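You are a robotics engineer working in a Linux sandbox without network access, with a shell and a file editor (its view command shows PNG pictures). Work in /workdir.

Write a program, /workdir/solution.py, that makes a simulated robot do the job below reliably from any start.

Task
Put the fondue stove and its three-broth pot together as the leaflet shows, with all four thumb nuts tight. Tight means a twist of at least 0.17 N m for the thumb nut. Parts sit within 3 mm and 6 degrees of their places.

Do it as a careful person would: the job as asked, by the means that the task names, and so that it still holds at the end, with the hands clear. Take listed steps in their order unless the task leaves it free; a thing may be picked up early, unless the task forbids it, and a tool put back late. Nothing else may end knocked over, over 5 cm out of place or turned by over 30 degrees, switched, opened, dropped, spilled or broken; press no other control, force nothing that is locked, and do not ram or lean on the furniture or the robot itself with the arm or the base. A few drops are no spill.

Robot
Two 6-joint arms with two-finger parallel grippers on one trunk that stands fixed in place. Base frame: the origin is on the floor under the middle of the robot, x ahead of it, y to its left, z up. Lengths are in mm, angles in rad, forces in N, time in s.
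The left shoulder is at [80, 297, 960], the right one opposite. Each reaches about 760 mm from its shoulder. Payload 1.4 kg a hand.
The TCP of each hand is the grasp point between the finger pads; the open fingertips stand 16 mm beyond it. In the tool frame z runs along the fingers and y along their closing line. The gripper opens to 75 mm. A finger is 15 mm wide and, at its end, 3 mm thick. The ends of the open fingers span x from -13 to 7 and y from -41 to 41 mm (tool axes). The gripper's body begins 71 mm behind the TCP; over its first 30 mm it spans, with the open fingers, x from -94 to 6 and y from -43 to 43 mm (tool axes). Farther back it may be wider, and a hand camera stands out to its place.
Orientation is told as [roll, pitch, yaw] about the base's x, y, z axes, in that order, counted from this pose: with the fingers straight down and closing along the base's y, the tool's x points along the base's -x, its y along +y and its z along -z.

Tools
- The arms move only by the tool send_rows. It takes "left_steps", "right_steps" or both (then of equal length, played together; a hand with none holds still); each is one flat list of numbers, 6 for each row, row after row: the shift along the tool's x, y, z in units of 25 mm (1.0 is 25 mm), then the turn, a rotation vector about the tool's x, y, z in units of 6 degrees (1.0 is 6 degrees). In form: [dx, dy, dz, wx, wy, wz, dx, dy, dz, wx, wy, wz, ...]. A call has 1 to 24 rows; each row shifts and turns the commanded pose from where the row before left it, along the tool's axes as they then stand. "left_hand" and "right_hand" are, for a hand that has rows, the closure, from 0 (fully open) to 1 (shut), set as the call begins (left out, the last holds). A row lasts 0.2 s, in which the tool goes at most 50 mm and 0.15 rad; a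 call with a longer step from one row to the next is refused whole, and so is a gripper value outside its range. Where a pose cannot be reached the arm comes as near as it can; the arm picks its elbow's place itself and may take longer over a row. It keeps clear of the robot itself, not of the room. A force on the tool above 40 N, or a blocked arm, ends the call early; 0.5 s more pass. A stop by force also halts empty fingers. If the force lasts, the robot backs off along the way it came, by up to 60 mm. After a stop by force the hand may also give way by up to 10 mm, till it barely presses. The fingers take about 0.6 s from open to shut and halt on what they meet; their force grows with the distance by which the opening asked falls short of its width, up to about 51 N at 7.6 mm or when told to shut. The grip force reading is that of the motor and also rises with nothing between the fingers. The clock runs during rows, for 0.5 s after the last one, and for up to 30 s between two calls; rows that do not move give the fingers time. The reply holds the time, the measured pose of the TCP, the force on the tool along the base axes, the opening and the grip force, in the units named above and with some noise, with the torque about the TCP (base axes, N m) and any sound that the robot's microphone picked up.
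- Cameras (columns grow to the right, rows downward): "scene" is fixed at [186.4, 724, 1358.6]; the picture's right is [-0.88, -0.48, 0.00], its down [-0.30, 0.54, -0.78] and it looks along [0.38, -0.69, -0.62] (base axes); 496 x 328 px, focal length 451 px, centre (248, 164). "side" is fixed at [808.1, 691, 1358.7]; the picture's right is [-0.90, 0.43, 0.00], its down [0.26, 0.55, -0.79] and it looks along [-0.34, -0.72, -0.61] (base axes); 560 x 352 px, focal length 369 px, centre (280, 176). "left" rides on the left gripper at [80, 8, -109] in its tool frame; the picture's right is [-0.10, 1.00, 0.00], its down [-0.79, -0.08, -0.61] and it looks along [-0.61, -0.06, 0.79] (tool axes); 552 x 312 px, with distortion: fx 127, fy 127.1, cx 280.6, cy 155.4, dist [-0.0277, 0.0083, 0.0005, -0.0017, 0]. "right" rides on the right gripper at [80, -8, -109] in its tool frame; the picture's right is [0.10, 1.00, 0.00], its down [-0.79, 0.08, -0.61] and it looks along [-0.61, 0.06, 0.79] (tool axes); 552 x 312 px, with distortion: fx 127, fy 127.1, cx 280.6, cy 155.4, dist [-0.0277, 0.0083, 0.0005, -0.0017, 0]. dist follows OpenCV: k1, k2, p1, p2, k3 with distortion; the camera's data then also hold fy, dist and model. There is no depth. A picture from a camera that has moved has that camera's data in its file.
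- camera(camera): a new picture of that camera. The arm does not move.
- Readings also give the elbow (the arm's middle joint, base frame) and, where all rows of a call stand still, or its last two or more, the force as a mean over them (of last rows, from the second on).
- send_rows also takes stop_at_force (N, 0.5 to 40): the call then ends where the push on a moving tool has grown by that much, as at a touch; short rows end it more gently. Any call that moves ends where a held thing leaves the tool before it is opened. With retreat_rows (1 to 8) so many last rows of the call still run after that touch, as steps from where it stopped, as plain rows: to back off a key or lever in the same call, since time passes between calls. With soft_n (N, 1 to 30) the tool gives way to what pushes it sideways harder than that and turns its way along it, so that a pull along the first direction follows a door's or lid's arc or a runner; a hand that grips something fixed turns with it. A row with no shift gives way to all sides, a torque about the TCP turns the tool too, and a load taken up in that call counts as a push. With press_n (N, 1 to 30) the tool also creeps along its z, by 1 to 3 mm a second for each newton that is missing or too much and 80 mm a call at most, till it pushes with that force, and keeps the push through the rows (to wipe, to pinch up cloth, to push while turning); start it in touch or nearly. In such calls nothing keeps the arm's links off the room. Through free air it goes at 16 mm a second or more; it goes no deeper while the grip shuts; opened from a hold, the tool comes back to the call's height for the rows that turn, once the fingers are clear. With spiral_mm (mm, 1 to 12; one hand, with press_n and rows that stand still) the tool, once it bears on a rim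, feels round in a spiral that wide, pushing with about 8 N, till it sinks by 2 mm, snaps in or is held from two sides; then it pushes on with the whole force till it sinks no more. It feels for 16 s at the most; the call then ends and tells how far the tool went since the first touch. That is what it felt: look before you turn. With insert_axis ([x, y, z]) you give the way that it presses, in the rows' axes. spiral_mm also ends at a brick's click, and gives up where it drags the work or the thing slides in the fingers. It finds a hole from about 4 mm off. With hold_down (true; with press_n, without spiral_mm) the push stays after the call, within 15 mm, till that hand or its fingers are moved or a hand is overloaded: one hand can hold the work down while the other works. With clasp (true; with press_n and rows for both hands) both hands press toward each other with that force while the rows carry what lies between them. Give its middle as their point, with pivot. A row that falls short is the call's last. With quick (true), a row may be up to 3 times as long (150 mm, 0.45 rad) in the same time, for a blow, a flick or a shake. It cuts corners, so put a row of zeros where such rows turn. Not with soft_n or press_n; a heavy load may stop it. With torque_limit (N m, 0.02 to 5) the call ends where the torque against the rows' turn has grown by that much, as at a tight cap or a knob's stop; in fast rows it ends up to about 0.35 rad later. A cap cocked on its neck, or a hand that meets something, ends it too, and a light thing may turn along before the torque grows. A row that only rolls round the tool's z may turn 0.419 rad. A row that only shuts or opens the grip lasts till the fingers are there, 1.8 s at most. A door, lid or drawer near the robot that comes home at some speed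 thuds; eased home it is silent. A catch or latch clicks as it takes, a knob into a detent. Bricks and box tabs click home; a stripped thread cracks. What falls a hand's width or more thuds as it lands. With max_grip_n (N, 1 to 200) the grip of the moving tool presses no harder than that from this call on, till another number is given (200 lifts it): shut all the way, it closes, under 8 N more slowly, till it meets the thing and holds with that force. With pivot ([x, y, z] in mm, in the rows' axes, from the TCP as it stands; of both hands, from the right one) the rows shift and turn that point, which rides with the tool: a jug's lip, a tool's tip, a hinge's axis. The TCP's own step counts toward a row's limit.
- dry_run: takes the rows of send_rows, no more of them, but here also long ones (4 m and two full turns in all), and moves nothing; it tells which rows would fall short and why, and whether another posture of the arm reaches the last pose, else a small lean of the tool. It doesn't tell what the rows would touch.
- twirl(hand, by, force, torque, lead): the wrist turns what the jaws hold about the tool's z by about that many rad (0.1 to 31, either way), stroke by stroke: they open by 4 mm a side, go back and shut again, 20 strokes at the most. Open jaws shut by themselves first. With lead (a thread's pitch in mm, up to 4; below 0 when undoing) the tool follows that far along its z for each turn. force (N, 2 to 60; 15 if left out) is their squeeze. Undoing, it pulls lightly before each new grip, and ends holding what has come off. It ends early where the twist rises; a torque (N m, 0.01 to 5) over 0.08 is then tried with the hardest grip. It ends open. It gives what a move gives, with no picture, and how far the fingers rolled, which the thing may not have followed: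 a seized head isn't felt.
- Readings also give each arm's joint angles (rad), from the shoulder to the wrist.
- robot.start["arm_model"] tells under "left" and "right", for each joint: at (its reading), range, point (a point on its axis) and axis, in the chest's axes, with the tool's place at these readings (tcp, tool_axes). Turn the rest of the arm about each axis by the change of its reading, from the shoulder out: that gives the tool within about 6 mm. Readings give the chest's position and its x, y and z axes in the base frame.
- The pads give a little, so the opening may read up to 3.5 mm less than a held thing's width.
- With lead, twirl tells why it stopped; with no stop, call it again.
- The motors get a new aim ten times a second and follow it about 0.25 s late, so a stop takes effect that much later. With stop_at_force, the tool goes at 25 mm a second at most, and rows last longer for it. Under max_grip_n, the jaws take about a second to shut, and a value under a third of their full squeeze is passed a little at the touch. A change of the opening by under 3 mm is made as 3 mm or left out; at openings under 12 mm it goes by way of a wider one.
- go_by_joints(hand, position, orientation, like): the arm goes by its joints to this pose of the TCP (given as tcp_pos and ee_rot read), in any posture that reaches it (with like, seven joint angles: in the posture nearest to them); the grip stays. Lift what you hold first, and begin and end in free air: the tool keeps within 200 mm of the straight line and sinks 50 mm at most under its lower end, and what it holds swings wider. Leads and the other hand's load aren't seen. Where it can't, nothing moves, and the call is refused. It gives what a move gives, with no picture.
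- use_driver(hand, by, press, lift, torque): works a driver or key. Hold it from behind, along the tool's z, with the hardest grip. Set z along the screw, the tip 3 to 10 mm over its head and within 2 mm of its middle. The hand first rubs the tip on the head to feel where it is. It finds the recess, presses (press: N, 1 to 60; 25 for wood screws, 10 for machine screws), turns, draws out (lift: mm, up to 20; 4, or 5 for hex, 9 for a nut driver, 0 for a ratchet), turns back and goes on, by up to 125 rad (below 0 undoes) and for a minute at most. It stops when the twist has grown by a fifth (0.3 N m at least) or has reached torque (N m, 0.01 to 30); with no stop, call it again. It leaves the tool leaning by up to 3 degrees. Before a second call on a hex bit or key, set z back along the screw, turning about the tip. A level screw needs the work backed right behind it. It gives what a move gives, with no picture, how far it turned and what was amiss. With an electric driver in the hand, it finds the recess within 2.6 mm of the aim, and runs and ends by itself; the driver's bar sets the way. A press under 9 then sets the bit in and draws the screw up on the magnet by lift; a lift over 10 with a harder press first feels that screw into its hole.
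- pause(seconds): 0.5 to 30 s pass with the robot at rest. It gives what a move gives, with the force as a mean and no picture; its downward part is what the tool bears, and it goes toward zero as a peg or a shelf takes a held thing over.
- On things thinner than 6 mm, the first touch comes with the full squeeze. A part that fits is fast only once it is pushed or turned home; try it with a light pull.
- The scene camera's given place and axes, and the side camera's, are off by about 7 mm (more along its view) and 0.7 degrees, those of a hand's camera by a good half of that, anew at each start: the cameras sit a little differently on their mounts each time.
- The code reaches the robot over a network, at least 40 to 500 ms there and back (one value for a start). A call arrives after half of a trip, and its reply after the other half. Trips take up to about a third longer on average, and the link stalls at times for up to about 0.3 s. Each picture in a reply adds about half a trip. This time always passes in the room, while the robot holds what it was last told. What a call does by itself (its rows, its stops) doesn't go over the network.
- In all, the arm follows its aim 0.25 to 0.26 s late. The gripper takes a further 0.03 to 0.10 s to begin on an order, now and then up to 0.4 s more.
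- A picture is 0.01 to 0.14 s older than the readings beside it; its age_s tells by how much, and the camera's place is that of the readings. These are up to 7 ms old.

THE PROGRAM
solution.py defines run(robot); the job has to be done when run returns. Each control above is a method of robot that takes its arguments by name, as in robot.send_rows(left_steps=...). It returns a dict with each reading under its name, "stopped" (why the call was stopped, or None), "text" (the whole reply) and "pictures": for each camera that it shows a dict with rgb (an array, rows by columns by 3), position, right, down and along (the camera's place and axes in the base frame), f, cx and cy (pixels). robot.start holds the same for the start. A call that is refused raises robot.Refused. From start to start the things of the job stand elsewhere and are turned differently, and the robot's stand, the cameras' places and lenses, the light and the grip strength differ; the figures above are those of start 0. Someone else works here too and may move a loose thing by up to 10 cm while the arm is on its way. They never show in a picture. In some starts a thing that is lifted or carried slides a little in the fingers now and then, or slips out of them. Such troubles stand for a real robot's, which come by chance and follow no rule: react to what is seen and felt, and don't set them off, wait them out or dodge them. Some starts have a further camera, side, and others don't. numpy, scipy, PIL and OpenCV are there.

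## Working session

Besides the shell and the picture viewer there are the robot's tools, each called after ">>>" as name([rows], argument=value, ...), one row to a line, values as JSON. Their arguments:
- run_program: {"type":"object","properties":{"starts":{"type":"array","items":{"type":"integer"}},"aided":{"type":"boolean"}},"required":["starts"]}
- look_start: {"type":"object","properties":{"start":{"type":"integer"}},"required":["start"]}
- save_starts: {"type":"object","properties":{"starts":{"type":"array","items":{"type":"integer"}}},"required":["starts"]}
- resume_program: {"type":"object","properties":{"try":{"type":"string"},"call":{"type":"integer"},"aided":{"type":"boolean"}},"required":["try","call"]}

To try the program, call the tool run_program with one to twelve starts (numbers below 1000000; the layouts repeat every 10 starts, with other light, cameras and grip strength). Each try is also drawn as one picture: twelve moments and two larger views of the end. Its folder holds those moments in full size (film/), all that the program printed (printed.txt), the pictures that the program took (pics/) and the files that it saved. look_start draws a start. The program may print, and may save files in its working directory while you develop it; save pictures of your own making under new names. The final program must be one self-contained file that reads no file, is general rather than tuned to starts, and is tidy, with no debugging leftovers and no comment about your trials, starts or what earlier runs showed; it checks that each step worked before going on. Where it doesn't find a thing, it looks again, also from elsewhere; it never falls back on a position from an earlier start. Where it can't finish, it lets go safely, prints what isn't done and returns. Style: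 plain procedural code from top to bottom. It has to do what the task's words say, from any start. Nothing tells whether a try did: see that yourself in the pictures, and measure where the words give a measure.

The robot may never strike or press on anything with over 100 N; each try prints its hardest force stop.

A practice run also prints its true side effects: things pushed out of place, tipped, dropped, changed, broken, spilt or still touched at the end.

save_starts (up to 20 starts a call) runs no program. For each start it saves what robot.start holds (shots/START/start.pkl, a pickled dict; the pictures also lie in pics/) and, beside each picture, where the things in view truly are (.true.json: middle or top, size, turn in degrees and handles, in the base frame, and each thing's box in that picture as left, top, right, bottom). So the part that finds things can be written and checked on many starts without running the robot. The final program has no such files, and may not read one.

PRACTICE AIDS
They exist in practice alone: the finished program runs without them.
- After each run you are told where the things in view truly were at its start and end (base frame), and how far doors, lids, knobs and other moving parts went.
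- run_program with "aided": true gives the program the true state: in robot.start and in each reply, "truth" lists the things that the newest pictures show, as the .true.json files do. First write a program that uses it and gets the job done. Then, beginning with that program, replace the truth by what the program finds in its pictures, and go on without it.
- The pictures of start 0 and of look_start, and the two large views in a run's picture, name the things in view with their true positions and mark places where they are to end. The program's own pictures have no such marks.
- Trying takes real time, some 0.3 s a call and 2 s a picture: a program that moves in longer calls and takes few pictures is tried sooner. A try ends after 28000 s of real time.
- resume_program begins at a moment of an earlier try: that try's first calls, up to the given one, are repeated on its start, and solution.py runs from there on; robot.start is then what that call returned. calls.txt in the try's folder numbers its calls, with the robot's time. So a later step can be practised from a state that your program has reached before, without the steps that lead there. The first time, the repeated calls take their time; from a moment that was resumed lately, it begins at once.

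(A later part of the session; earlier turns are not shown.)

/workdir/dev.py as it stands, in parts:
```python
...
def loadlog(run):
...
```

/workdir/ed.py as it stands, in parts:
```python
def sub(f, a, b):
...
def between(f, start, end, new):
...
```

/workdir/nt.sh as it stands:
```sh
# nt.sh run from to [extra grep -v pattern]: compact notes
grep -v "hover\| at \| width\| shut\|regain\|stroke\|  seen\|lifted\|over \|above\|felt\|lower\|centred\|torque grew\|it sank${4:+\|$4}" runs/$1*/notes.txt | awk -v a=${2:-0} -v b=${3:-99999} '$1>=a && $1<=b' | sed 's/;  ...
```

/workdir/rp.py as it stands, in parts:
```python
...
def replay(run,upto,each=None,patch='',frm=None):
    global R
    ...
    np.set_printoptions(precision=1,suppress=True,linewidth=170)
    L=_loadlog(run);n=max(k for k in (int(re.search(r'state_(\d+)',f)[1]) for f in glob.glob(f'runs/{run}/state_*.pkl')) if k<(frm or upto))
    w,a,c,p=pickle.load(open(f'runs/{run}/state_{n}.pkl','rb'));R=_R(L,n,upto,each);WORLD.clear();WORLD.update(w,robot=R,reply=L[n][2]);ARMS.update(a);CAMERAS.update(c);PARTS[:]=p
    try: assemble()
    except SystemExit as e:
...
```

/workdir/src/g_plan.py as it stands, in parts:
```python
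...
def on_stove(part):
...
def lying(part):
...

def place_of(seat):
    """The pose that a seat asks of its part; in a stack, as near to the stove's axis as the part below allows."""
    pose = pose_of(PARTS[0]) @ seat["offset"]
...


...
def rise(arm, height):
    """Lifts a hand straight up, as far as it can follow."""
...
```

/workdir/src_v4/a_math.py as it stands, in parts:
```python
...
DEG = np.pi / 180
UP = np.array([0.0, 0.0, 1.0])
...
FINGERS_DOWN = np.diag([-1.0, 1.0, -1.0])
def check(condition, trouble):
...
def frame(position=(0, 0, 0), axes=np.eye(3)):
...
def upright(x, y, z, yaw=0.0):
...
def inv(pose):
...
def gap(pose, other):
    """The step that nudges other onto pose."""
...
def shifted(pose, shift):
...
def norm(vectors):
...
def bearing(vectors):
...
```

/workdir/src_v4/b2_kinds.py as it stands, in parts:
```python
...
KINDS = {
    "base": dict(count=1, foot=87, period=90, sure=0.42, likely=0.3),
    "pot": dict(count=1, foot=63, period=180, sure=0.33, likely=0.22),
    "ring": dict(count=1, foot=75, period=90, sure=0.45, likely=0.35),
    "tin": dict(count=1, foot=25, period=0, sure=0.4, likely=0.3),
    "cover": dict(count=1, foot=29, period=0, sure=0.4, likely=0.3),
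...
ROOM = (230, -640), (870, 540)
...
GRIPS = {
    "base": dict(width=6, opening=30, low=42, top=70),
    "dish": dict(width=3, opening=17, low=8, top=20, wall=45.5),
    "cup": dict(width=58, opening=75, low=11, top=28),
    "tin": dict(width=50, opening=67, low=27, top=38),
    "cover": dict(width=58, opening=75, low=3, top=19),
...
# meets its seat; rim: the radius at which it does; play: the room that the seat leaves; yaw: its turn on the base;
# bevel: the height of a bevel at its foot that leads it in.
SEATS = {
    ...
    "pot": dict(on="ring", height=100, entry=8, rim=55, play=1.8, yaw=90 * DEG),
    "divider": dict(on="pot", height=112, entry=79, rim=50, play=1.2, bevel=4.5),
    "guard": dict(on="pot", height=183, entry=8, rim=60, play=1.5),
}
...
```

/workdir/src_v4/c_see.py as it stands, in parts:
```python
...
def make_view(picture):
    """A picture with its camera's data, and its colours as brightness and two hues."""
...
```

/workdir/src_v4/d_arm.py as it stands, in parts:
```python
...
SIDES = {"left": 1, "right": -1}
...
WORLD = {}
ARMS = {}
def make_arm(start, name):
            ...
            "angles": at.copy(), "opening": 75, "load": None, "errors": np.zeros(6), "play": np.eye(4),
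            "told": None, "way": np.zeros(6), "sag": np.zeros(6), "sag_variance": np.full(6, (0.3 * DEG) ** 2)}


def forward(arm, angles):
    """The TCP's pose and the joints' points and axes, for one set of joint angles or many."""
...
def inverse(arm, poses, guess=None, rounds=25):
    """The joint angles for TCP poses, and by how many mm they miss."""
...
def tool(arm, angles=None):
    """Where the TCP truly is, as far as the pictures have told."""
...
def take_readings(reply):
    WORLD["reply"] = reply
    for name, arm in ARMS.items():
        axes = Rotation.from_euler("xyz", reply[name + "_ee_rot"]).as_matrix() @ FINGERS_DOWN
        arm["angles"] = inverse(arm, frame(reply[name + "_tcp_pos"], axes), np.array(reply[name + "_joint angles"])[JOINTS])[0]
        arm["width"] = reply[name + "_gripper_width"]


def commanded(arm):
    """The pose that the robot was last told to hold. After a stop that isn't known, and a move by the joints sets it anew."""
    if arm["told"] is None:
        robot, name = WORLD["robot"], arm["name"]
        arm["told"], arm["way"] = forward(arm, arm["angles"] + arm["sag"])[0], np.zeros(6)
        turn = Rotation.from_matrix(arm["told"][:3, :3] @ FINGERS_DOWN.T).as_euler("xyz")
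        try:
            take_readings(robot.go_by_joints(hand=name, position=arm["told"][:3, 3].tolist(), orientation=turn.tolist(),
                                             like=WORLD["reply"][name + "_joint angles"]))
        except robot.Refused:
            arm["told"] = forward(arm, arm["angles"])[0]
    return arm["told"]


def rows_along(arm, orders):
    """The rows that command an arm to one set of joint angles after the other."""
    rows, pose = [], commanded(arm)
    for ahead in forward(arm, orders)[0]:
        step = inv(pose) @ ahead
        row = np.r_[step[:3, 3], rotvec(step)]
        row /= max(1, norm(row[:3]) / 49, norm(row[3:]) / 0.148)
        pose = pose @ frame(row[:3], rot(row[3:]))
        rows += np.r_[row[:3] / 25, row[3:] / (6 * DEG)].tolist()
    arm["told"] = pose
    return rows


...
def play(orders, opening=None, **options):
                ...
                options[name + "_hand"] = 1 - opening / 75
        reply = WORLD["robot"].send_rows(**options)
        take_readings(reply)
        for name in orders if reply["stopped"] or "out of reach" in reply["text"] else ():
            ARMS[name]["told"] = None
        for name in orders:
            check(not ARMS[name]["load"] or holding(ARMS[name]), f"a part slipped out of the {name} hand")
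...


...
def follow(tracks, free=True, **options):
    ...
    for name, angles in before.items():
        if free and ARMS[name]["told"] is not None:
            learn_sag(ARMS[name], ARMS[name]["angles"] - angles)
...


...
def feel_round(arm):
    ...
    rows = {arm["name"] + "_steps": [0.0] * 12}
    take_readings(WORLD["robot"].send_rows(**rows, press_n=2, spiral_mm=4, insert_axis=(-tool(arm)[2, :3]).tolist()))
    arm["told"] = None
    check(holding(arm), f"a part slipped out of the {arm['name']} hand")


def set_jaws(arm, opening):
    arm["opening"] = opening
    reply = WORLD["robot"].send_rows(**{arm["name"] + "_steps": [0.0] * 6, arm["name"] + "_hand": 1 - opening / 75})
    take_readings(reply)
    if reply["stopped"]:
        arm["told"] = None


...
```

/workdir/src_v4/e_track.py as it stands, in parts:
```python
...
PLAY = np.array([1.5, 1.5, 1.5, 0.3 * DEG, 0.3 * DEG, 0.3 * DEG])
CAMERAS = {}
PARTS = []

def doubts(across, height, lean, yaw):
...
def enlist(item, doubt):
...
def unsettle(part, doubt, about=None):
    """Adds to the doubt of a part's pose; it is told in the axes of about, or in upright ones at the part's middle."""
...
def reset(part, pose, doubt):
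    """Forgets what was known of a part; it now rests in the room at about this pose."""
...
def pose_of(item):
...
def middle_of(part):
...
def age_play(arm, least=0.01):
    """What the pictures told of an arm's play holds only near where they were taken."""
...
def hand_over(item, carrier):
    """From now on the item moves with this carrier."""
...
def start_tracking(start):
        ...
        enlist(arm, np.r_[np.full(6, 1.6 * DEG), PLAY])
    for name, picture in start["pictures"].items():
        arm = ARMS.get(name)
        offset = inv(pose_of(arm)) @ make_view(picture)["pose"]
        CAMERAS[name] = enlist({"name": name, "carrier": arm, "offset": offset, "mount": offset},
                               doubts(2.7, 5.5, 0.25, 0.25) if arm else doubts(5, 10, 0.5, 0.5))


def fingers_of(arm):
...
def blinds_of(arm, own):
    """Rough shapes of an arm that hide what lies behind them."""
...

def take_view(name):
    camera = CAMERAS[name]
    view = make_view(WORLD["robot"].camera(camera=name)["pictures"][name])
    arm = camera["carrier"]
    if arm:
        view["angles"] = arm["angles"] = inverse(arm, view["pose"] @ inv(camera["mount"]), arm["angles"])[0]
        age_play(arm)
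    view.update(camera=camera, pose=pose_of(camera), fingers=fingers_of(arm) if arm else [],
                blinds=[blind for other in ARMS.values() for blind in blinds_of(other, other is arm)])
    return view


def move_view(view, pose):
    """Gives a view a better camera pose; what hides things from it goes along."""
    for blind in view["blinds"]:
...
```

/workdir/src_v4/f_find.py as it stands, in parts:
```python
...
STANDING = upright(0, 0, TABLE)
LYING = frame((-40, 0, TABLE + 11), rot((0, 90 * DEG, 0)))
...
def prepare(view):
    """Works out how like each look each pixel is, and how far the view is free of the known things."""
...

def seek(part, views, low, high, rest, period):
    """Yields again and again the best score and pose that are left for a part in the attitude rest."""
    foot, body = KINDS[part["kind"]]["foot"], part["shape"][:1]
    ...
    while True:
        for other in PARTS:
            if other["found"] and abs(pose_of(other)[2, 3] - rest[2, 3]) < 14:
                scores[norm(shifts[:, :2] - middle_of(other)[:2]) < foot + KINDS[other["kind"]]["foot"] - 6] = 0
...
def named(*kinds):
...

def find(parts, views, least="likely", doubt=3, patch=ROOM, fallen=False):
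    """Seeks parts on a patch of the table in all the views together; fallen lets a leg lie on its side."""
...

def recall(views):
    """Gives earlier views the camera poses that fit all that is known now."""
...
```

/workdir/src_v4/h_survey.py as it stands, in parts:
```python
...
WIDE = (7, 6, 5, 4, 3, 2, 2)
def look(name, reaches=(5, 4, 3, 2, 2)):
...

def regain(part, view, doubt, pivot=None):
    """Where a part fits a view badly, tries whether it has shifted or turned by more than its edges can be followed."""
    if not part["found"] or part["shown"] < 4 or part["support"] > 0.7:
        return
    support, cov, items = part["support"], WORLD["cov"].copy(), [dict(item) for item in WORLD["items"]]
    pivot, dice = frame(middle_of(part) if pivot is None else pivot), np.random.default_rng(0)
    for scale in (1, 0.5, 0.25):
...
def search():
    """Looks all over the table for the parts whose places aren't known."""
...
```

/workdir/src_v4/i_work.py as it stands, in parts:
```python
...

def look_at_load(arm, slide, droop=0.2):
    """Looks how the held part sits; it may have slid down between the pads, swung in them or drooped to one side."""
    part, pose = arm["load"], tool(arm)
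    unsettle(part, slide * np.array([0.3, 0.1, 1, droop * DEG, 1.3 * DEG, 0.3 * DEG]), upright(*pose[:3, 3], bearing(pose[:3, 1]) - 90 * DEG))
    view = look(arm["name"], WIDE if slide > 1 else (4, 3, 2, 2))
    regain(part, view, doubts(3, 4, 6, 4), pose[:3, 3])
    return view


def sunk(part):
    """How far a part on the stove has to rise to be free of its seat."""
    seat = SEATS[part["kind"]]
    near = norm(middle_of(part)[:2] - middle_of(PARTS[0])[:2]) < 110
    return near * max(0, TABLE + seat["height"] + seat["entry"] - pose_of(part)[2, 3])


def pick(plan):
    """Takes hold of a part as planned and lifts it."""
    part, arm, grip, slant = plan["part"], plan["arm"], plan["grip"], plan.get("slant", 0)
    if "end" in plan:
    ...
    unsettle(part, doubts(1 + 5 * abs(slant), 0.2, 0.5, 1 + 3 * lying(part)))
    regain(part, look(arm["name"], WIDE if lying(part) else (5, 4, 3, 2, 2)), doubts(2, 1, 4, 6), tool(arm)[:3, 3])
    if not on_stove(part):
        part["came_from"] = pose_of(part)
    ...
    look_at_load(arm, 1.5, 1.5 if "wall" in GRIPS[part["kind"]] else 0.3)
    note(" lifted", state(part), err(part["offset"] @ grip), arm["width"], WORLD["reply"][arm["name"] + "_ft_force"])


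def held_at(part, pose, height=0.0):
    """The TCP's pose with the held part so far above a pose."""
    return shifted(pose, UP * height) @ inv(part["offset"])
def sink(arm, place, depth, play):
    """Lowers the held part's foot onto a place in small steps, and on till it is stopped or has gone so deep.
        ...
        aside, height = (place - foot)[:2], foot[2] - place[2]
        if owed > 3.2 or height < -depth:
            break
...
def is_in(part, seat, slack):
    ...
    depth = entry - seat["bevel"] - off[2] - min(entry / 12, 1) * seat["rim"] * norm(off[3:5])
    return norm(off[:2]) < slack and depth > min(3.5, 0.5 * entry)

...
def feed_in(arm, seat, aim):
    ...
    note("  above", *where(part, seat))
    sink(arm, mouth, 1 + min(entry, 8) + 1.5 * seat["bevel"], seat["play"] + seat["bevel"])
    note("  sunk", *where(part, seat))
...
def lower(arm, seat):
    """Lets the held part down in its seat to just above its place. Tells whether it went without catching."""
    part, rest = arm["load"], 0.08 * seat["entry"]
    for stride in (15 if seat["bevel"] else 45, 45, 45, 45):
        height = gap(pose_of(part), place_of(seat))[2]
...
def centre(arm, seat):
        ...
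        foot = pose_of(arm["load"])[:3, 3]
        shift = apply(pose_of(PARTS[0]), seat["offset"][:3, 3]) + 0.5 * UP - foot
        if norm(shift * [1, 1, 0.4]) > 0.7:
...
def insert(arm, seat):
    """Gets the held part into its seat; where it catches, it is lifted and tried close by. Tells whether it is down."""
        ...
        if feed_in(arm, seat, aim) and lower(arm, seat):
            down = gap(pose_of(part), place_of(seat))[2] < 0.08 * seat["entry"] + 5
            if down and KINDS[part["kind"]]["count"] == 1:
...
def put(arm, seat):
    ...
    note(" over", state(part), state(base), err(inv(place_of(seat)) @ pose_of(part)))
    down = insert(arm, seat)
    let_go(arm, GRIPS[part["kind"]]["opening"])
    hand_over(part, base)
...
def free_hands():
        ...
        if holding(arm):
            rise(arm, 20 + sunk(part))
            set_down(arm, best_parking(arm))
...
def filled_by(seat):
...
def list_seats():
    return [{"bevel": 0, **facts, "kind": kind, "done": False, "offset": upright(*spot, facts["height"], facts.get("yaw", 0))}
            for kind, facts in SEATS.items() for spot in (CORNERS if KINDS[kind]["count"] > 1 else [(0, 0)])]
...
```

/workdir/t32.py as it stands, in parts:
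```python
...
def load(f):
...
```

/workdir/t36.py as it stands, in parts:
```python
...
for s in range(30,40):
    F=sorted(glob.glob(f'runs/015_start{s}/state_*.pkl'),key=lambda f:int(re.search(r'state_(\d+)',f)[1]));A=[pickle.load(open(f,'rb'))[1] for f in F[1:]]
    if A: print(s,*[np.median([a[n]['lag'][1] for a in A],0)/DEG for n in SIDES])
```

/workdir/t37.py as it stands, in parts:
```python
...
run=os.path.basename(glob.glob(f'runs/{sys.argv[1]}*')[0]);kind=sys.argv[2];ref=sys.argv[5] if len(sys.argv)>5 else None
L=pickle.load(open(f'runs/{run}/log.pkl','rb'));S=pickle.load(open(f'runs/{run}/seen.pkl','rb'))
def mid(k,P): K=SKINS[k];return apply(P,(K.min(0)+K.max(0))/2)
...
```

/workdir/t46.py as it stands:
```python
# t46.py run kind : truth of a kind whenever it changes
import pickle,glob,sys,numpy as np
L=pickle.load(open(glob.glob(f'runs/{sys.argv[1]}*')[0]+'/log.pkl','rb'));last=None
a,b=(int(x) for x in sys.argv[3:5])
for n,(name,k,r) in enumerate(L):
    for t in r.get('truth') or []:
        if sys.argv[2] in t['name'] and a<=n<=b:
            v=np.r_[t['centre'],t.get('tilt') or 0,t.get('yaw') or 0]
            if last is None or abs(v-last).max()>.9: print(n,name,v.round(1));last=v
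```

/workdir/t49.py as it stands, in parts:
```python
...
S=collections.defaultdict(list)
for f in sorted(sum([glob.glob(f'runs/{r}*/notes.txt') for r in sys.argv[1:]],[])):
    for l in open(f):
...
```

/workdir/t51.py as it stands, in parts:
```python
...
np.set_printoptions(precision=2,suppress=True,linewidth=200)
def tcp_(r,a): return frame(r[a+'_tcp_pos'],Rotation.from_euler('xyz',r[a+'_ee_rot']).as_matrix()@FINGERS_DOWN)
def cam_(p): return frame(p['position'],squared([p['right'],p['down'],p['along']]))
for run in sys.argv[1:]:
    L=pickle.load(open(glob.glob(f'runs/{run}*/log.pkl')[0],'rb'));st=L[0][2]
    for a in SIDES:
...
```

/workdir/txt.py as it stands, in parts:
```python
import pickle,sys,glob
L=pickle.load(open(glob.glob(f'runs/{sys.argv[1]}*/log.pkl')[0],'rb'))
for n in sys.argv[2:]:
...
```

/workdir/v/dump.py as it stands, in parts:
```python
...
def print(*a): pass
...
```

```bash
cd /workdir; export OMP_NUM_THREADS=1 OPENBLAS_NUM_THREADS=1; f() { awk -v a=$2 -v b=$3 '$1>=a && $1<=b' runs/021_start$1/notes.txt | grep -v "regain" | sed 's/\. / /g; s/\.\]/]/g' | cut -c1-120; }; f 52 1218 1228; python3 wd.py 021_start52 1221 1225 | cut -c1-150; echo; f 51 1198 1209; python3 t34.py 021_start51 right 1203 1207 | cut -c1-130; echo; f 51 1255 1266; python3 t34.py 021_start51 right 1261 1265 | cut -c1-130; echo; f 54 1309 1319;  python3 t34.py 021_start54 right 1314 1318 | cut -c1-130; echo; f 53 788 796; f 56 552 560
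```

```text
1219   stroke 99 23.4 52.3 0.06 [-4.2, 2.4, 1.4]
1221   seen 5.8 nut 0.91/35 [-67.1 66.9 108.8] base 0.89/126 [615.1 5.3 1.3]
1224 STOP stopped in row 24 (left hand): the force on the tool passed its limit at 40 N (the readings are from after the
1224 TROUBLE stopped in row 24 (left hand): the force on the tool passed its limit at 40 N (the readings are from after 
1228 tighten left span 80 tilt 40 cost 6.7
1221 cam left
1222 l 15  38.2 0.1 [548.7, 42.9, 873.9] [-3.2, 3.1, -0.8] -0.05 
1223 l 1 h1.00 23.9 52.0 [547.8, 45.0, 873.2] [-3.3, 4.1, 0.9] -0.07 
1224 l 24  23.4 51.6 [551.3, 60.3, 874.0] [3.6, 0.1, 4.3] -0.14  (left hand): the force on the tool passed 

1198 REACH  row 1 (row 1: the arm can't take that pose from this posture; short by 0.0 mm and 0.07 rad)
1200  left pot 0.79/162 [0.7 0.4 0.6 0.5 0.1 1.8] base 1.00/1 [560 8 2.4]
1200 fit divider [560.9 7.6] right cost 1.3 tilt 65 
1203  hover divider 0.50/113 [-2 -2.4 -2.3]
1207 TROUBLE the fingers don't get round the divider 

1255   centred divider 1.00/2 [-1.3 1 -75.2 0.2 -0.8 -0.1]
1259  left divider 0.98/28 [0.5 -0.7 0 -0.3 -0.1 -0.4] base 0.00/0 [559.1 9.5 3.5]
1259 fit guard [559.7 9.2] right cost 1.8 tilt 50 
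1261  hover guard 0.72/98 [0.8 -2.4 -0.2]
1265 TROUBLE the fingers don't get round the guard 

1310  left divider 0.95/69 [-4.4 -3.3 1.6 -1 1 3.3] base 0.00/0 [571.6 -108.5 1.6]
1312  left divider 0.90/43 [-2.4 -2.3 0.4 -0.1 0.6 3.2] base 0.97/51 [571.9 -108.6 1.3]
1312 fit guard [572.4 -108.5] right cost 1.4 tilt 45 
1314  hover guard 0.75/92 [-0.9 1 -0]
1318 TROUBLE the fingers don't get round the guard 

788 STOP stopped in row 3 (left hand): the torque grew by the amount asked; the commanded pose is now the measured one
788   stroke 8 23.7 56.1 -0.14 [-3.7, 2.5, 0.6]
790   seen 6.1 nut 1.00/12 [67.2 67.3 108.4] base 0.93/56 [610.9 -102.5 3]
795 TROUBLE the fingers don't get round a nut 
554   stroke 89 23.8 29.7 0.06 [-4.6, 0.5, 0.1]
559 TROUBLE the fingers don't get round a nut 
```

```bash
cd /workdir; export OMP_NUM_THREADS=1 OPENBLAS_NUM_THREADS=1; python3 - <<'E'
import pickle,glob,numpy as np
for d in sorted(glob.glob('runs/02[01]*')):
    L=pickle.load(open(d+'/log.pkl','rb'))
    for n,(name,k,r) in enumerate(L):
        if 'out of reach' in r.get('text',''):
            a='right' if 'right_steps' in k else 'left'
            nxt=[m-n for m in range(n,len(L)) if L[m][0]=='go_by_joints' and L[m][1]['hand']==a][:1]
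            print(d[-2:],n,a[0],len(k[a+'_steps'])//6,k.get(a+'_hand'),np.degrees(r[a+'_joint angles']).round().astype(int).tolist(),nxt,r['text'].split('out of reach')[1][35:175].split('\n')[0][:110])
print(np.degrees(L[0][2]['arm_model']['right']['range']).round().tolist())
E
```

```text
43 640 l 1 0.4933333333333333 [20, 80, 0, 19, 17, 51, -20] [218]  row 1 (row 1: the arm is stretched; short by 0.0 mm and 0.087 rad)
43 1521 r 1 0.7066666666666667 [25, 43, 0, 68, 38, 131, 42] []  row 1 (row 1: the arm can't take that pose from this posture; short by 0.0 mm and 0.07 rad)
51 1198 r 1 0.7066666666666667 [34, 41, 0, 71, 26, 76, -12] []  row 1 (row 1: the arm can't take that pose from this posture; short by 0.0 mm and 0.07 rad)
53 1510 r 1 0.7066666666666667 [26, 45, 0, 67, 43, 140, 54] []  row 1 (row 1: the arm can't take that pose from this posture; short by 0.0 mm and 0.07 rad)
54 1262 r 1 0.7066666666666667 [25, 34, 0, 83, 21, 86, -2] []  row 1 (row 1: the arm can't take that pose from this posture; short by 0.0 mm and 0.07 rad)
[[-148.0, 173.0], [-88.0, 118.0], [0.0, 0.0], [2.0, 175.0], [-88.0, 88.0], [2.0, 178.0], [-118.0, 118.0]]
```

```bash
cd /workdir; export OMP_NUM_THREADS=1 OPENBLAS_NUM_THREADS=1; python3 txt.py 021_start52 1224 | cut -c1-420 | head -4; grep "tighten" runs/021_start52/notes.txt | tail -2; python3 t34.py 021_start53 left 788 795 | cut -c1-140; python3 t34.py 021_start56 left 553 559 | cut -c1-140; python3 t34.py 021_start56 right 553 559 | grep -v idle| cut -c1-140;  grep "tighten" runs/021_start5[36]/notes.txt | cut -c1-100
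```

```text
1224 send_rows {'torque_limit': 0.33, 'left_steps': 24} | left joints allow a turn about the tool's z of: [1.396, -2.793] / stops so far: 1, the hardest at 40 N / stopped in row 24 (left hand): the force on the tool passed its limit at 40 N (the readings are from after the stop); the commanded pose is now the measured one
1228 tighten left span 80 tilt 40 cost 6.7
1277 tighten right span 100 tilt 40 cost 6.2
791 sync 0 1214.8 dc -1.86 -2.03  3.71 | dq -2.19 -1.51  1.41 -2.92 -9.08 -3.56 | lag -0.02  0.30 -0.13  1.13  0.29  0.34
792 rows 3 1216.1 dc  2.17  2.18 -4.22 | dq  2.11  2.14 -4.26  5.01  9.62  4.10 | lag  0.03  0.34 -0.09  0.68  0.62  0.60
793 rows 3 1217.3 dc  0.22 -0.95  1.08 | dq  0.19 -0.22  0.91 -0.81  0.08 -0.02 | lag  0.07 -0.39  0.07 -0.70 -0.14 -0.37
794 rows 2 1218.4 dc  0.08 -0.15  0.75 | dq  0.10 -0.26  1.23 -1.10 -0.05 -0.04 | lag  0.05 -0.28 -0.41 -0.09 -0.19 -0.40
795 rows 2 1219.5 dc  0.03 -0.04  0.27 | dq -0.00 -0.03 -0.07 -0.03 -0.05 -0.00 | lag  0.08 -0.30 -0.07 -0.12 -0.18 -0.46
553 rows 1 847.8 dc  0.00  0.00 -0.00 | dq  0.08  0.08 -0.28  0.72  0.41  0.72 | lag  0.37  0.13  0.48  0.91  0.46  0.70
554 rows 14 851.3 dc -15.22 -4.74  9.62 | dq -15.27 -4.63  9.61 -10.68 -68.25 -84.50 | lag  0.43  0.02  0.49  0.97 -0.30 -0.98
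555 rows 1 852.4 dc  0.00  0.00 -0.00 | dq  0.03  0.22 -0.65  0.87  0.02 -0.68 | lag  0.40 -0.20  1.14  0.10 -0.31 -0.30
556 rows 13 855.7 dc 15.08  4.37 -9.06 | dq 15.26  3.59 -8.79 16.25 67.71 82.36 | lag  0.22  0.59  0.87 -5.93  0.92  3.67
557 rows 6 857.5 dc -0.33  0.31  0.85 | dq -0.02 -0.18  0.78 -0.48  0.47  1.72 | lag -0.09  1.08  0.94 -8.35  0.49  3.66
558 rows 6 859.5 dc -0.11  0.27  0.03 | dq -0.00  0.18 -0.16  0.16  0.09  0.62 | lag -0.20  1.16  1.13 -9.48 -0.51  3.32
559 rows 6 861.3 dc -0.12  0.14  0.09 | dq -0.00 -0.19  0.53 -0.60  0.03  0.03 | lag -0.32  1.49  0.68 -9.67 -0.74  2.67
runs/021_start53/notes.txt:538 tighten left span 40 tilt 70 cost 17.4
runs/021_start53/notes.txt:798 tighten left span 50 tilt 70 cost 17.6
runs/021_start53/notes.txt:852 tighten right span 40 tilt 45 cost 14.2
runs/021_start53/notes.txt:1146 tighten right span 100 tilt 45 cost 6.8
runs/021_start53/notes.txt:1330 tighten right span 110 tilt 35 cost 5.3
runs/021_start56/notes.txt:501 tighten left span 90 tilt 45 cost 7.7
runs/021_start56/notes.txt:562 tighten right span 70 tilt 45 cost 8.1
runs/021_start56/notes.txt:694 tighten right span 100 tilt 35 cost 6.5
runs/021_start56/notes.txt:857 tighten left span 110 tilt 25 cost 4.7
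runs/021_start56/notes.txt:1009 tighten right span 110 tilt 20 cost 4.4
```

```bash
cd /workdir; cat > t52.py <<'E'
# t52.py run: true tilt of the held part at each 'above'
import pickle,glob,sys,re,collections,numpy as np
S=collections.defaultdict(list)
for d in sorted(sum([glob.glob(f'runs/{r}*') for r in sys.argv[1:]],[])):
    L=pickle.load(open(d+'/log.pkl','rb'))
    for l in open(d+'/notes.txt'):
        m=re.match(r'(\d+)\s+above (\w+)',l)
        if m:
            T=[t for t in L[int(m[1])][2].get('truth') or [] if m[2] in t['name'].split()]
            r=next(L[k][2] for k in range(int(m[1]),0,-1) if L[k][0]!='camera')
            T=[t for t in T if min(np.linalg.norm(np.subtract(t['centre'],r[a+'_tcp_pos'])) for a in('left','right'))<(35 if m[2] in('nut','leg') else 120)]
            if T: S[m[2]].append(max(T,key=lambda t:t['centre'][2]).get('tilt') or 0)
for k,v in S.items(): print(k,''.join(str(min(x,9)) for x in v))
E
python3 t52.py 020 021
```

```text
dish 01002000111010100100
cup 10100101211110
tin 122222113712222
cover 11100100100100
snuffer 3253326342043232
leg 011201132129012110120100000011042322313012301100111511
ring 00100000000001
nut 1353612111312113481214099103211100930012112114
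pot 219911111201110
divider 1011111111101
guard 102012112011011
```

```bash
cd /workdir; f() { awk -v a=$2 -v b=$3 '$1>=a && $1<=b' runs/021_start$1/notes.txt | grep -v "xxx" | sed 's/\. / /g; s/\.\]/]/g; s/np.float64//g' | cut -c1-110; }; f 50 1158 1222; python3 t46.py 021_start50 pot 1100 1225 | cut -c1-60 | head -8; grep -h "survey" runs/02[01]*/notes.txt | grep -o "pot[0-9]*" | tr '\n' ' '; grep -h "find near\|  search" runs/02[01]*/notes.txt | sed 's/np.float64//g'| grep -v "search \[('nut', (0.[012]\|search \[('pot', (0.[01]" | cut -c1-90
```

```text
1158   seen 6.1 nut 0.96/33 [-67 -67.5 108.5] base 0.93/103 [546 -53.4 -0.6]
1158  tight 6.06 nut 0.96/33 [-67 -67.5 108.5]
1158 fit pot [546.1 -53.3] right cost 1.0 tilt 40 
1160   regain pot 0.04 0.09
1160  hover pot 0.04/202 [0 -0.1 0]
1165   find near pot 0.22 [0 0] lean 0
1165 TROUBLE the pot was not where it had been 
1171   search [('pot', (0.31), [584.0, -272.0, 785.0])]
1177   search [('pot', (0.32), [584.0, -272.0, 785.0])]
1183   search [('pot', (0.32), [584.0, -272.0, 785.0])]
1189   search [('pot', (0.32), [585.0, -272.0, 785.0])]
1195   search [('pot', (0.32), [673.0, -237.0, 785.0])]
1195 fit pot [545.8 -53.2] right cost 1.4 tilt 45 
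1197   regain pot 0.64 0.63
1197  hover pot 0.64/177 [0.2 -4.7 1.2]
1199   regain pot 0.58 0.56
1199  hover pot 0.58/168 [0 -1.5 -0.7]
1201  at [0 0.2 -0.1 -0.3 -0.2 -0.1]
1202  width 4.9 50.9
1203   regain pot 0.51 0.52
1203  shut pot 0.51/169 [-0.3 0.8 1.7 2 0.2 0.1]
1205   regain pot 0.17 0.20
1205  lifted pot 0.17/156 [-0.3 0.8 1.7 2.1 0.2 0.1] 2.7 [-0.9, 0.7, -2.8]
1207   regain pot 0.13 0.21
1207   regain base 0.56 0.56
1207  over pot 0.13/148 base 0.56/19 [-4.3 4.7 35.3 1.3 1 0.1]
1211   regain pot 0.18 0.19
1211   regain base 0.00 0.27
1213   above pot 0.19/142 [13.6 14.2 21.9 2.7 -3 0.8]
1214   sunk pot 0.19/142 [10.8 12.2 15.4 3.2 -2.6 0.9]
1215   regain pot 0.18 0.18
1215   regain base 0.13 0.09
1215  probe pot 0.18/146 [10.7 11 15.4 3.2 -2.7 0.4]
1217   regain pot 0.14 0.17
1217   regain base 0.56 0.40
1221   regain pot 0.11 0.23
1100 send_rows [ 590. -267.  785.    0.  -89.]
1159 send_rows [ 646. -247.  785.    0.  -88.]
1160 camera [ 648. -246.  785.    0.  -88.]
1161 send_rows [ 677. -235.  785.    0.  -88.]
1202 send_rows [ 675. -236.  786.    1.  -90.]
1204 send_rows [ 668. -240.  787.    2.  -85.]
1206 send_rows [541. -56. 894.  20. -83.]
1207 camera [542. -56. 894.  20. -83.]
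pot40 pot37 pot33 pot38 pot39 pot40 pot42 pot40 pot34 pot38 pot37 pot38 pot38 pot38 151   find near base 0.26 [0. 0.] lean 0
158   find near leg 0.65 [-2.7 -2.7] lean 0
163   search [('base', (0.47), [606.0, -95.0, 749.0])]
201   find near cup 0.74 [-12. -1.3] lean 0
529   find near divider 0.60 [0. 0.] lean 0
83   find near dish 0.42 [-44. -5.3] lean 0
56   find near divider 0.55 [-1.3 1.3] lean 0
139   find near cover 0.46 [1.3 1.3] lean 0
261   find near leg 0.53 [-26.7 96.] lean 90
293   find near leg 0.53 [42.7 58.7] lean 0
409   find near ring 0.58 [10.7 25.3] lean 0
445   find near nut 0.44 [-5.3 0.] lean 0
1165   find near pot 0.22 [0. 0.] lean 0
1171   search [('pot', (0.31), [584.0, -272.0, 785.0])]
1177   search [('pot', (0.32), [584.0, -272.0, 785.0])]
1183   search [('pot', (0.32), [584.0, -272.0, 785.0])]
1189   search [('pot', (0.32), [585.0, -272.0, 785.0])]
1195   search [('pot', (0.32), [673.0, -237.0, 785.0])]
1232   find near pot 0.12 [0. 0.] lean 3
850   find near nut 0.73 [14.7 70.7] lean 0
1165   find near divider 0.60 [0. -2.7] lean 0
111   find near cup 0.66 [-102.7 -8.] lean 0
152   find near tin 0.59 [54.7 46.7] lean 0
704   find near nut 0.37 [0. 0.] lean 0
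710   search [('nut', (0.49), [418.0, 231.0, 746.0])]
74   find near dish 0.49 [-46.7 1.3] lean 0
143   find near divider 0.54 [1.3 2.7] lean 0
425   find near nut 0.16 [0. 0.] lean 0
431   search [('nut', (0.34), [572.0, -37.0, 860.0])]
673   search [('nut', (0.37), [572.0, -36.0, 860.0])]
854   find near divider 0.56 [1.3 2.7] lean 0
860   search [('nut', (0.32), [571.0, -35.0, 860.0])]
190   find near divider 0.59 [-5.3 0.] lean 0
```

```bash
cd /workdir
cat > v/e1.py <<'E'
exec(open('ed.py').read())
# camera bias
sub('e_track','''        offset = inv(pose_of(arm)) @ make_view(picture)["pose"]
        CAMERAS[name] = enlist({"name": name, "carrier": arm, "offset": offset, "mount": offset},
                               doubts(2.7, 5.5, 0.25, 0.25) if arm else doubts(5, 10, 0.5, 0.5))
''','''        pose = make_view(picture)["pose"]
        mount = frame(CAMERA_PLACE * [1, SIDES[name], 1], (inv(tool(arm)) @ pose)[:3, :3])
        camera = {"carrier": arm, "offset": mount, "mount": mount, "bias": gap(pose, tool(arm) @ mount)[:3]}
        CAMERAS[name] = enlist(camera, doubts(2.7, 5.5, 0.25, 0.25))
''')
sub('e_track','''    for name, picture in start["pictures"].items():
        arm = ARMS.get(name)
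        pose = make_view(picture)["pose"]
''','''    for name, arm in ARMS.items():
        pose = make_view(start["pictures"][name])["pose"]
''')
sub('e_track','''CAMERAS = {}
''','''CAMERA_PLACE = np.array([80.1, 7.9, -109.3])  # of the left hand's camera, in the tool's frame
CAMERAS = {}
''')
between('e_track','def take_view(name):','def move_view','''def take_view(name):
    """Takes a picture with a hand's camera. Its place, less a steady bias, is a fresh reading of the arm."""
    camera, arm = CAMERAS[name], ARMS[name]
    view = make_view(WORLD["robot"].camera(camera=name)["pictures"][name])
    hand = view["pose"] @ inv(camera["mount"])
    camera["bias"] += 0.12 * (gap(hand, forward(arm, arm["angles"])[0])[:3] - camera["bias"])
    view["angles"] = arm["angles"] = inverse(arm, shifted(hand, -camera["bias"]), arm["angles"])[0]
    age_play(arm)
    view.update(camera=camera, pose=pose_of(camera), fingers=fingers_of(arm),
                blinds=[blind for other in ARMS.values() for blind in blinds_of(other, other is arm)])
    return view


''')
# resync
between('d_arm','def commanded(arm):','def rows_along','''def commanded(arm):
    """The pose that the robot was last told to hold. After a stop that isn't known, and a move by the joints sets it anew."""
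    if arm["adrift"]:
        robot, name = WORLD["robot"], arm["name"]
        pose = forward(arm, arm["angles"] + arm["sag"])[0]
        turn = Rotation.from_matrix(pose[:3, :3] @ FINGERS_DOWN.T).as_euler("xyz")
        try:
            take_readings(robot.go_by_joints(hand=name, position=pose[:3, 3].tolist(), orientation=turn.tolist(),
                                             like=WORLD["reply"][name + "_joint angles"]))
            arm.update(told=pose, way=np.zeros(6), adrift=False)
        except robot.Refused:
            arm["told"] = forward(arm, arm["angles"])[0]
    return arm["told"]


def send(names, **options):
    """Sends rows to the named arms and takes in the reply."""
    reply = WORLD["robot"].send_rows(**options)
    take_readings(reply)
    for name in names:
        ARMS[name]["adrift"] |= bool(reply["stopped"]) or "out of reach" in reply["text"]
    return reply


''')
sub('d_arm','''"told": None, "way"''','''"adrift": True, "way"''')
sub('d_arm','''        reply = WORLD["robot"].send_rows(**options)
        take_readings(reply)
        for name in orders if reply["stopped"] or "out of reach" in reply["text"] else ():
            ARMS[name]["told"] = None
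''','''        reply = send(orders, **options)
''')
sub('d_arm','''if free and ARMS[name]["told"] is not None:''','''if free and not ARMS[name]["adrift"]:''')
sub('d_arm','''    take_readings(WORLD["robot"].send_rows(**rows, press_n=2, spiral_mm=4, insert_axis=(-tool(arm)[2, :3]).tolist()))
    arm["told"] = None
''','''    send([arm["name"]], **rows, press_n=2, spiral_mm=4, insert_axis=(-tool(arm)[2, :3]).tolist())
    arm["adrift"] = True
''')
sub('d_arm','''    reply = WORLD["robot"].send_rows(**{arm["name"] + "_steps": [0.0] * 6, arm["name"] + "_hand": 1 - opening / 75})
    take_readings(reply)
    if reply["stopped"]:
        arm["told"] = None
''','''    send([arm["name"]], **{arm["name"] + "_steps": [0.0] * 6, arm["name"] + "_hand": 1 - opening / 75})
''')
# regain
sub('h_survey','''def regain(part, view, doubt, pivot=None):
    """Where a part fits a view badly, tries whether it has shifted or turned by more than its edges can be followed."""
    if not part["found"] or part["shown"] < 4 or part["support"] > 0.7:''','''def regain(part, view, doubt, pivot=None, fair=0.7):
    """Where a part fits a view less than fairly, tries whether it has moved by more than its edges can be followed."""
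    if not part["found"] or part["shown"] < 4 or part["support"] > fair:''')
sub('h_survey','''frame(middle_of(part) if pivot is None else pivot), np''','''frame(middle_of(part)) if pivot is None else pivot, np''')
between('i_work','def look_at_load','def sunk','''def look_at_load(arm, slide, droop=0.2):
    """Looks how the held part sits; it may have slid down between the pads, swung in them or drooped to one side.

    Only a part that reaches far out of the pads swings much, and only one that is held by its wall droops much."""
    part, pose = arm["load"], tool(arm)
    pivot, fair = upright(*pose[:3, 3], bearing(pose[:3, 1]) - 90 * DEG), max(0.35, 0.72 * part["support"])
    swing = 1.3 * DEG * min(1, (norm(part["offset"][:3, 3]) / 55) ** 2)
    doubt = np.array([0.3, 0.1, 1, droop * DEG, swing, 0.3 * DEG])
    unsettle(part, slide * doubt, pivot)
    view = look(arm["name"], WIDE if slide > 1 else (4, 3, 2, 2))
    regain(part, view, doubts(3, 4, 6, 4) if "wall" in GRIPS[part["kind"]] else 4.5 * doubt, pivot, fair)
    return view


def check_hold(part):
    check(part["support"] > 0.22 or part["shown"] < 12, f"the {part['kind']} has slid far in the fingers")


''')
sub('i_work','''    regain(part, look(arm["name"], WIDE if lying(part) else (5, 4, 3, 2, 2)), doubts(2, 1, 4, 6), tool(arm)[:3, 3])
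''','''    tips = "wall" in GRIPS[part["kind"]] or on_stove(part)
    view = look(arm["name"], WIDE if lying(part) else (5, 4, 3, 2, 2))
    regain(part, view, doubts(2, tips, 4 * tips, 6), frame(tool(arm)[:3, 3]))
''')
sub('i_work','''WORLD["reply"][arm["name"] + "_ft_force"])


def held_at''','''WORLD["reply"][arm["name"] + "_ft_force"])
    check_hold(part)


def held_at''')
sub('i_work','''    down = insert(arm, seat)
''','''    check_hold(part)
    down = insert(arm, seat)
''')
sub('i_work','rise(arm, 20 + sunk(part))','rise(arm, 45 + sunk(part))')
# sink
sub('i_work','if owed > 3.2 or height < -depth:','if owed > 3.2 + np.clip(height - 2, 0, 2.3) or height < -depth:')
# drop
sub('i_work','''sink(arm, mouth, 1 + min(entry, 8) + 1.5 * seat["bevel"]''','''sink(arm, mouth, 1 + min(entry - seat["drop"], 8) + 1.5 * seat["bevel"]''')
sub('i_work','''    part, rest = arm["load"], 0.08 * seat["entry"]
''','''    part, rest = arm["load"], seat["drop"]
''')
sub('i_work','''[2] < 0.08 * seat["entry"] + 5''','''[2] < seat["drop"] + 5''')
sub('i_work','''    return [{"bevel": 0, **facts,''','''    return [{"bevel": 0, "drop": 0.08 * facts["entry"], **facts,''')
sub('b2_kinds','''entry=8, rim=60, play=1.5),''','''entry=8, rim=60, play=1.5, drop=3),''')
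sub('b2_kinds','''# bevel: the height of a bevel at its foot that leads it in.''','''# bevel: the height of a bevel at its foot that leads it in; drop: how far above its place it is let go.''')
sub('b2_kinds','sure=0.33, likely=0.22','sure=0.27, likely=0.22')
E
python3 v/e1.py; grep -n '"told"\|CAMERAS' src/*.py | cut -c1-140; cat ed.py
```

```text
src/c_see.py:12:    return {"pose": pose, "told": pose.copy(), "rgb": rgb, "tones": cv2.GaussianBlur(tones(rgb), (0, 0), 0.6),
src/d_arm.py:87:            arm["told"] = forward(arm, arm["angles"])[0]
src/d_arm.py:88:    return arm["told"]
src/d_arm.py:109:    arm["told"] = pose
src/d_arm.py:125:    lag = inverse(arm, arm["told"], arm["angles"])[0] - arm["angles"] - arm["sag"]
src/e_track.py:8:CAMERAS = {}
src/e_track.py:107:    CAMERAS.clear()
src/e_track.py:116:        CAMERAS[name] = enlist(camera, doubts(2.7, 5.5, 0.25, 0.25))
src/e_track.py:142:    camera, arm = CAMERAS[name], ARMS[name]
src/i_work.py:242:    sight = bearing(pose_of(part)[:3, 3] - pose_of(CAMERAS[arm["name"]])[:3, 3])
def sub(f, a, b):
    f='src/'+f+'.py' if '.' not in f else f
    s = open(f).read(); assert s.count(a) == 1, (f, a, s.count(a)); open(f, 'w').write(s.replace(a, b))
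def between(f, start, end, new):
    f='src/'+f+'.py' if '.' not in f else f
    s = open(f).read(); i = s.index(start); j = s.index(end, i) if end else len(s); open(f, 'w').write(s[:i] + new + s[j:])
```

```bash
cd /workdir; export OMP_NUM_THREADS=1 OPENBLAS_NUM_THREADS=1; cat > v/e2.py <<'E'
exec(open('ed.py').read())
sub('i_work','''seat["offset"][:3, 3]) + 0.5 * UP - foot''','''seat["offset"][:3, 3]) + seat["drop"] * UP - foot''')
sub('i_work','''depth > min(3.5, 0.5 * entry)''','''depth > min(3.5, 0.55 * (entry - seat["drop"]))''')
sub('b2_kinds','play=1.2, bevel=4.5)','play=1.2, bevel=4.5, drop=4.5)')
sub('f_find','''def seek(part, views, low, high, rest, period):
    """Yields again and again the best score and pose that are left for a part in the attitude rest."""''','''def seek(part, views, low, high, rest, period, rivals=PARTS):
    """Yields again and again the best score and pose that its rivals leave for a part in the attitude rest."""''')
sub('f_find','''        for other in PARTS:
            if other["found"] and abs''','''        for other in rivals:
            if other["found"] and abs''')
between('f_find','def find(parts','def recall','''def seekers_for(part, views, patch, fallen):
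    """The searches for a part, each with what would carry it. One that has fallen may lie on its side or in its seat."""
    kind, period = part["kind"], KINDS[part["kind"]]["period"]
    seekers = [(seek(part, views, *patch, STANDING, period), None)]
    if fallen and kind == "leg":
        seekers.append((seek(part, views, *patch, LYING, 180), None))
    if fallen and kind == due_seat()["kind"]:
        x, y, z = place_of(due_seat())[:3, 3]
        seekers.append((seek(part, views, (x - 4, y - 4), (x + 4, y + 4), upright(0, 0, z), period, named(kind)), PARTS[0]))
    return seekers


def find(parts, views, least="likely", doubt=3, patch=ROOM, fallen=False):
    """Seeks parts on a patch of the table in all the views together."""
    riders = [other for other in PARTS if other["found"] and any(other["carrier"] is part for part in parts)]
    for part in parts + riders:
        part["found"] = False
    for view in views if parts else ():
        prepare(view)
    seekers = {part["kind"]: seekers_for(part, views, patch, fallen) for part in parts}
    for part in parts:
        finds = [(*next(seeker), carrier) for seeker, carrier in seekers[part["kind"]]]
        part["score"], pose, carrier = max(finds, key=lambda found: found[0])
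        if part["score"] > KINDS[part["kind"]]["likely" if riders else least]:
            reset(part, pose, doubts(doubt, 3, 3, 4) if carrier else doubts(doubt, 0.02, 0.01, 4))
            hand_over(part, carrier)
            part["seat"] = None
    for rider in riders:
        rider["found"] = True


''')
sub('g_plan','''def place_of(seat):''','''def due_seat():
    return next((seat for seat in WORLD["seats"] if not seat["done"]), WORLD["seats"][-1])


def place_of(seat):''')
E
python3 v/e2.py; cat dev.py | head -40
```

```text
import pickle,glob,json,sys,time,os
SRC=sorted(glob.glob('/workdir/src/*.py'))
for f in SRC: exec(compile(open(f).read(),f,'exec'))
np.set_printoptions(precision=2,suppress=True,linewidth=170)
NAMES={'steel drip dish':'dish','black burner cup':'cup','blue fuel tin':'tin','brass flame cover':'cover','snuffer lid':'snuffer','wooden leg':'leg','black support ring':'ring','red enamel pot':'pot','three-way divider':'divider','splash guard':'guard','thumb nut':'nut'}
BASES=[(551,-50),(601,0),(651,0),(651,-100),(601,-100),(601,-150),(501,-50),(601,-50),(601,-50),(501,-100)]
def truth(i):
    T=[('base',upright(*BASES[i%10],TABLE))]
    for f in sorted(glob.glob(f'shots/{i%10}/pics/*.true.json')+glob.glob(f'shots/{i%10+10}/pics/*.true.json')):
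        for t in json.load(open(f))['things']:
            k=NAMES[t['name']];P=upright(*t['centre'][:2],TABLE,t['yaw']*DEG)
            if k=='divider': P=P@upright(0,-16.5,0,np.pi/2)
            if not any(kk==k and norm(PP[:3,3]-P[:3,3])<5 for kk,PP in T): T.append((k,P))
    return T
def draw(view,things=None,s=2,flip=True):
    im=cv2.resize(np.clip(view['rgb'],0,255).astype(np.uint8)[...,::-1],None,fx=s,fy=s,interpolation=cv2.INTER_CUBIC)
    if things:
        e=expected_edges(view,things,range(len(things)))
        for p in e['pixel']: cv2.circle(im,tuple(int(round(x*16)) for x in (p+.5)*s-.5),10 if s<4 else 16,(0,255,0),-1,cv2.LINE_AA,4)
    return im[::-1,::-1].copy() if flip and view['focal'][0]<200 else im
def grid(ims,cols,out='v/m.png'):
    h=max(i.shape[0] for i in ims);w=max(i.shape[1] for i in ims);rows=-(-len(ims)//cols)
    M=np.zeros((h*rows,w*cols,3),np.uint8)
    for k,i in enumerate(ims): M[k//cols*h:k//cols*h+i.shape[0],k%cols*w:k%cols*w+i.shape[1]]=i
    cv2.imwrite(out,M)
def loadlog(run):
    L=pickle.load(open(f'runs/{run}/log.pkl','rb'))
    F={c:sorted(glob.glob(f'runs/{run}/pics/*_{c}.png'),key=lambda f:int(os.path.basename(f).split('_')[0])) for c in('left','right','scene','side')}
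    for n,(name,k,r) in enumerate(L):
        for c,p in r.get('pictures',{}).items():
            p['file']=F[c].pop(0)
            if 'rgb' not in p: p['rgb']=cv2.imread(p['file'])[...,::-1]
    return L
class Replay:
    Refused=RuntimeError
    def __init__(s,L): s.L=L;s.start=L[0][2];s.n=0
    def __getattr__(s,name):
        def f(**k):
            s.n+=1
            if s.n>=len(s.L) or s.L[s.n][0]!=name: raise SystemExit(f'replay ends at {s.n}')
```

```bash
cd /workdir; export OMP_NUM_THREADS=1 OPENBLAS_NUM_THREADS=1; cat > t53.py <<'E'
exec(open('dev.py').read())
import re,collections
def note(*a): pass
TP=collections.defaultdict(list);FP=collections.defaultdict(list)
for run in sys.argv[1:]:
    run=os.path.basename(glob.glob(f'runs/{run}*')[0]);L=loadlog(run);S=pickle.load(open(f'runs/{run}/seen.pkl','rb'))
    for n in sorted(int(re.search(r'state_(\d+)',f)[1]) for f in glob.glob(f'runs/{run}/state_*.pkl'))[1:]:
        w,a,c,p=pickle.load(open(f'runs/{run}/state_{n}.pkl','rb'));WORLD.clear();WORLD.update(w);ARMS.update(a);CAMERAS.update(c);PARTS[:]=p
        m=max(k for k in S if k<=n);cam=next(iter(L[m][2]['pictures']));arm=ARMS[cam]
        v=make_view(L[m][2]['pictures'][cam]);v.update(pose=S[m]['pose'],camera=CAMERAS[cam],fingers=fingers_of(arm),blinds=[b for o in ARMS.values() for b in blinds_of(o,o is arm)])
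        k=[s['done'] for s in WORLD['seats']].index(False)
        for seat,T in ((WORLD['seats'][k],FP),(WORLD['seats'][k-1],TP)):
            part=filled_by(seat) or next((q for q in named(seat['kind']) if not q['seat']),None)
            part['found']=False;prepare(v);x,y,z=place_of(seat)[:3,3]
            sc,pose=next(seek(part,[v],(x-4,y-4),(x+4,y+4),upright(0,0,z),KINDS[part['kind']]['period'],named(part['kind'])))
            T[part['kind']].append(int(sc*100));part['found']=True
for k in FP: print(k,KINDS[k]['sure'],KINDS[k]['likely'],'true',TP[k],'false',FP[k])
E
python3 t53.py 021_start51 021_start54 021_start57 021_start62
```

```text
cup 0.46 0.33 true [70, 60, 62, 68] false [20, 24, 18, 24]
tin 0.4 0.3 true [55, 54, 55, 57] false [14, 16, 14, 12]
cover 0.4 0.3 true [56, 56, 54, 52] false [12, 12, 10, 11]
snuffer 0.5 0.3 true [65, 62, 66, 66] false [14, 14, 23, 18]
leg 0.4 0.27 true [65, 62, 61, 63, 41, 55, 54, 58, 57, 68, 56, 51, 74, 49, 59, 58] false [13, 5, 0, 12, 13, 3, 0, 11, 11, 17, 11, 6, 12, 20, 0, 7]
ring 0.45 0.35 true [55, 60, 57, 51] false [14, 16, 12, 18]
nut 0.4 0.3 true [49, 41, 70, 61, 38, 47, 57, 57, 31, 51, 62, 61, 16, 22, 59, 46] false [12, 6, 17, 11, 15, 4, 15, 0, 15, 14, 13, 12, 10, 4, 12, 6]
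pot 0.27 0.22 true [36, 38, 33, 34] false [15, 12, 11, 10]
divider 0.4 0.28 true [55, 60, 58, 67] false [7, 5, 5, 4]
guard 0.4 0.22 true [] false [13, 16, 17, 20]
```

```bash
cd /workdir; python3 - <<'E'
import glob,pickle,re,numpy as np
for d in sorted(glob.glob('runs/01[2459]*')+glob.glob('runs/02*')):
    try: N=[l.strip() for l in open(d+'/notes.txt')]
    except: continue
    L=None
    for i,l in enumerate(N):
        if 'TROUBLE' in l and ('slipped' in l or 'left the tool' in l):
            L=L or pickle.load(open(d+'/log.pkl','rb'));n=int(l.split()[0])
            prev=[x for x in N[:i] if re.match(r'\d+\s+(shut|lifted|over|above|probe|lower|sunk|spiral)',x)][-1].split()
            name,k,r=L[n];a='left' if 'left_steps' in k else 'right'
            print(d[5:],n,prev[1],prev[2],'rows',len(k.get(a+'_steps',[]))//6,(r['stopped'] or '')[:18],np.round(r[a+'_tcp_pos']))
E
```

```text
012_start4 91 lifted cup rows 17 stopped in row 4 ( [ 448. -158.  880.]
012_start6 1024 lifted nut rows 24 stopped in row 12  [346. 184. 920.]
012_start9 235 lifted snuffer rows 19 stopped in row 4 ( [340. 108. 884.]
014_start28 293 shut cup rows 4 stopped in row 4 ( [730. 199. 820.]
015_start30 1115 spiral nut rows 24 stopped in row 23  [ 496. -102.  872.]
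015_start33 1110 spiral nut rows 14 stopped in row 12  [564. -39. 888.]
015_start34 519 spiral nut rows 13 stopped in row 5 ( [660. -54. 898.]
015_start34 520 spiral nut rows 2 stopped in row 1 ( [654. -56. 884.]
015_start38 858 shut nut rows 4 stopped in row 4 ( [507. 107. 788.]
015_start38 1025 lifted nut rows 18 stopped in row 6 ( [505.  84. 918.]
015_start38 1115 lifted nut rows 24 stopped in row 15  [398. -64. 915.]
021_start50 131 shut cover rows 4 stopped in row 4 ( [381.  18. 793.]
021_start50 253 lifted leg rows 20 stopped in row 6 ( [388. 226. 947.]
021_start50 401 lifted ring rows 16 stopped in row 8 ( [560. 161. 932.]
021_start50 1224 above pot rows 2 stopped in row 2 ( [501. -16. 924.]
021_start51 842 lifted nut rows 9 stopped in row 7 ( [506.  98. 902.]
021_start55 103 lifted cup rows 13 stopped in row 7 ( [ 500. -190.  912.]
```

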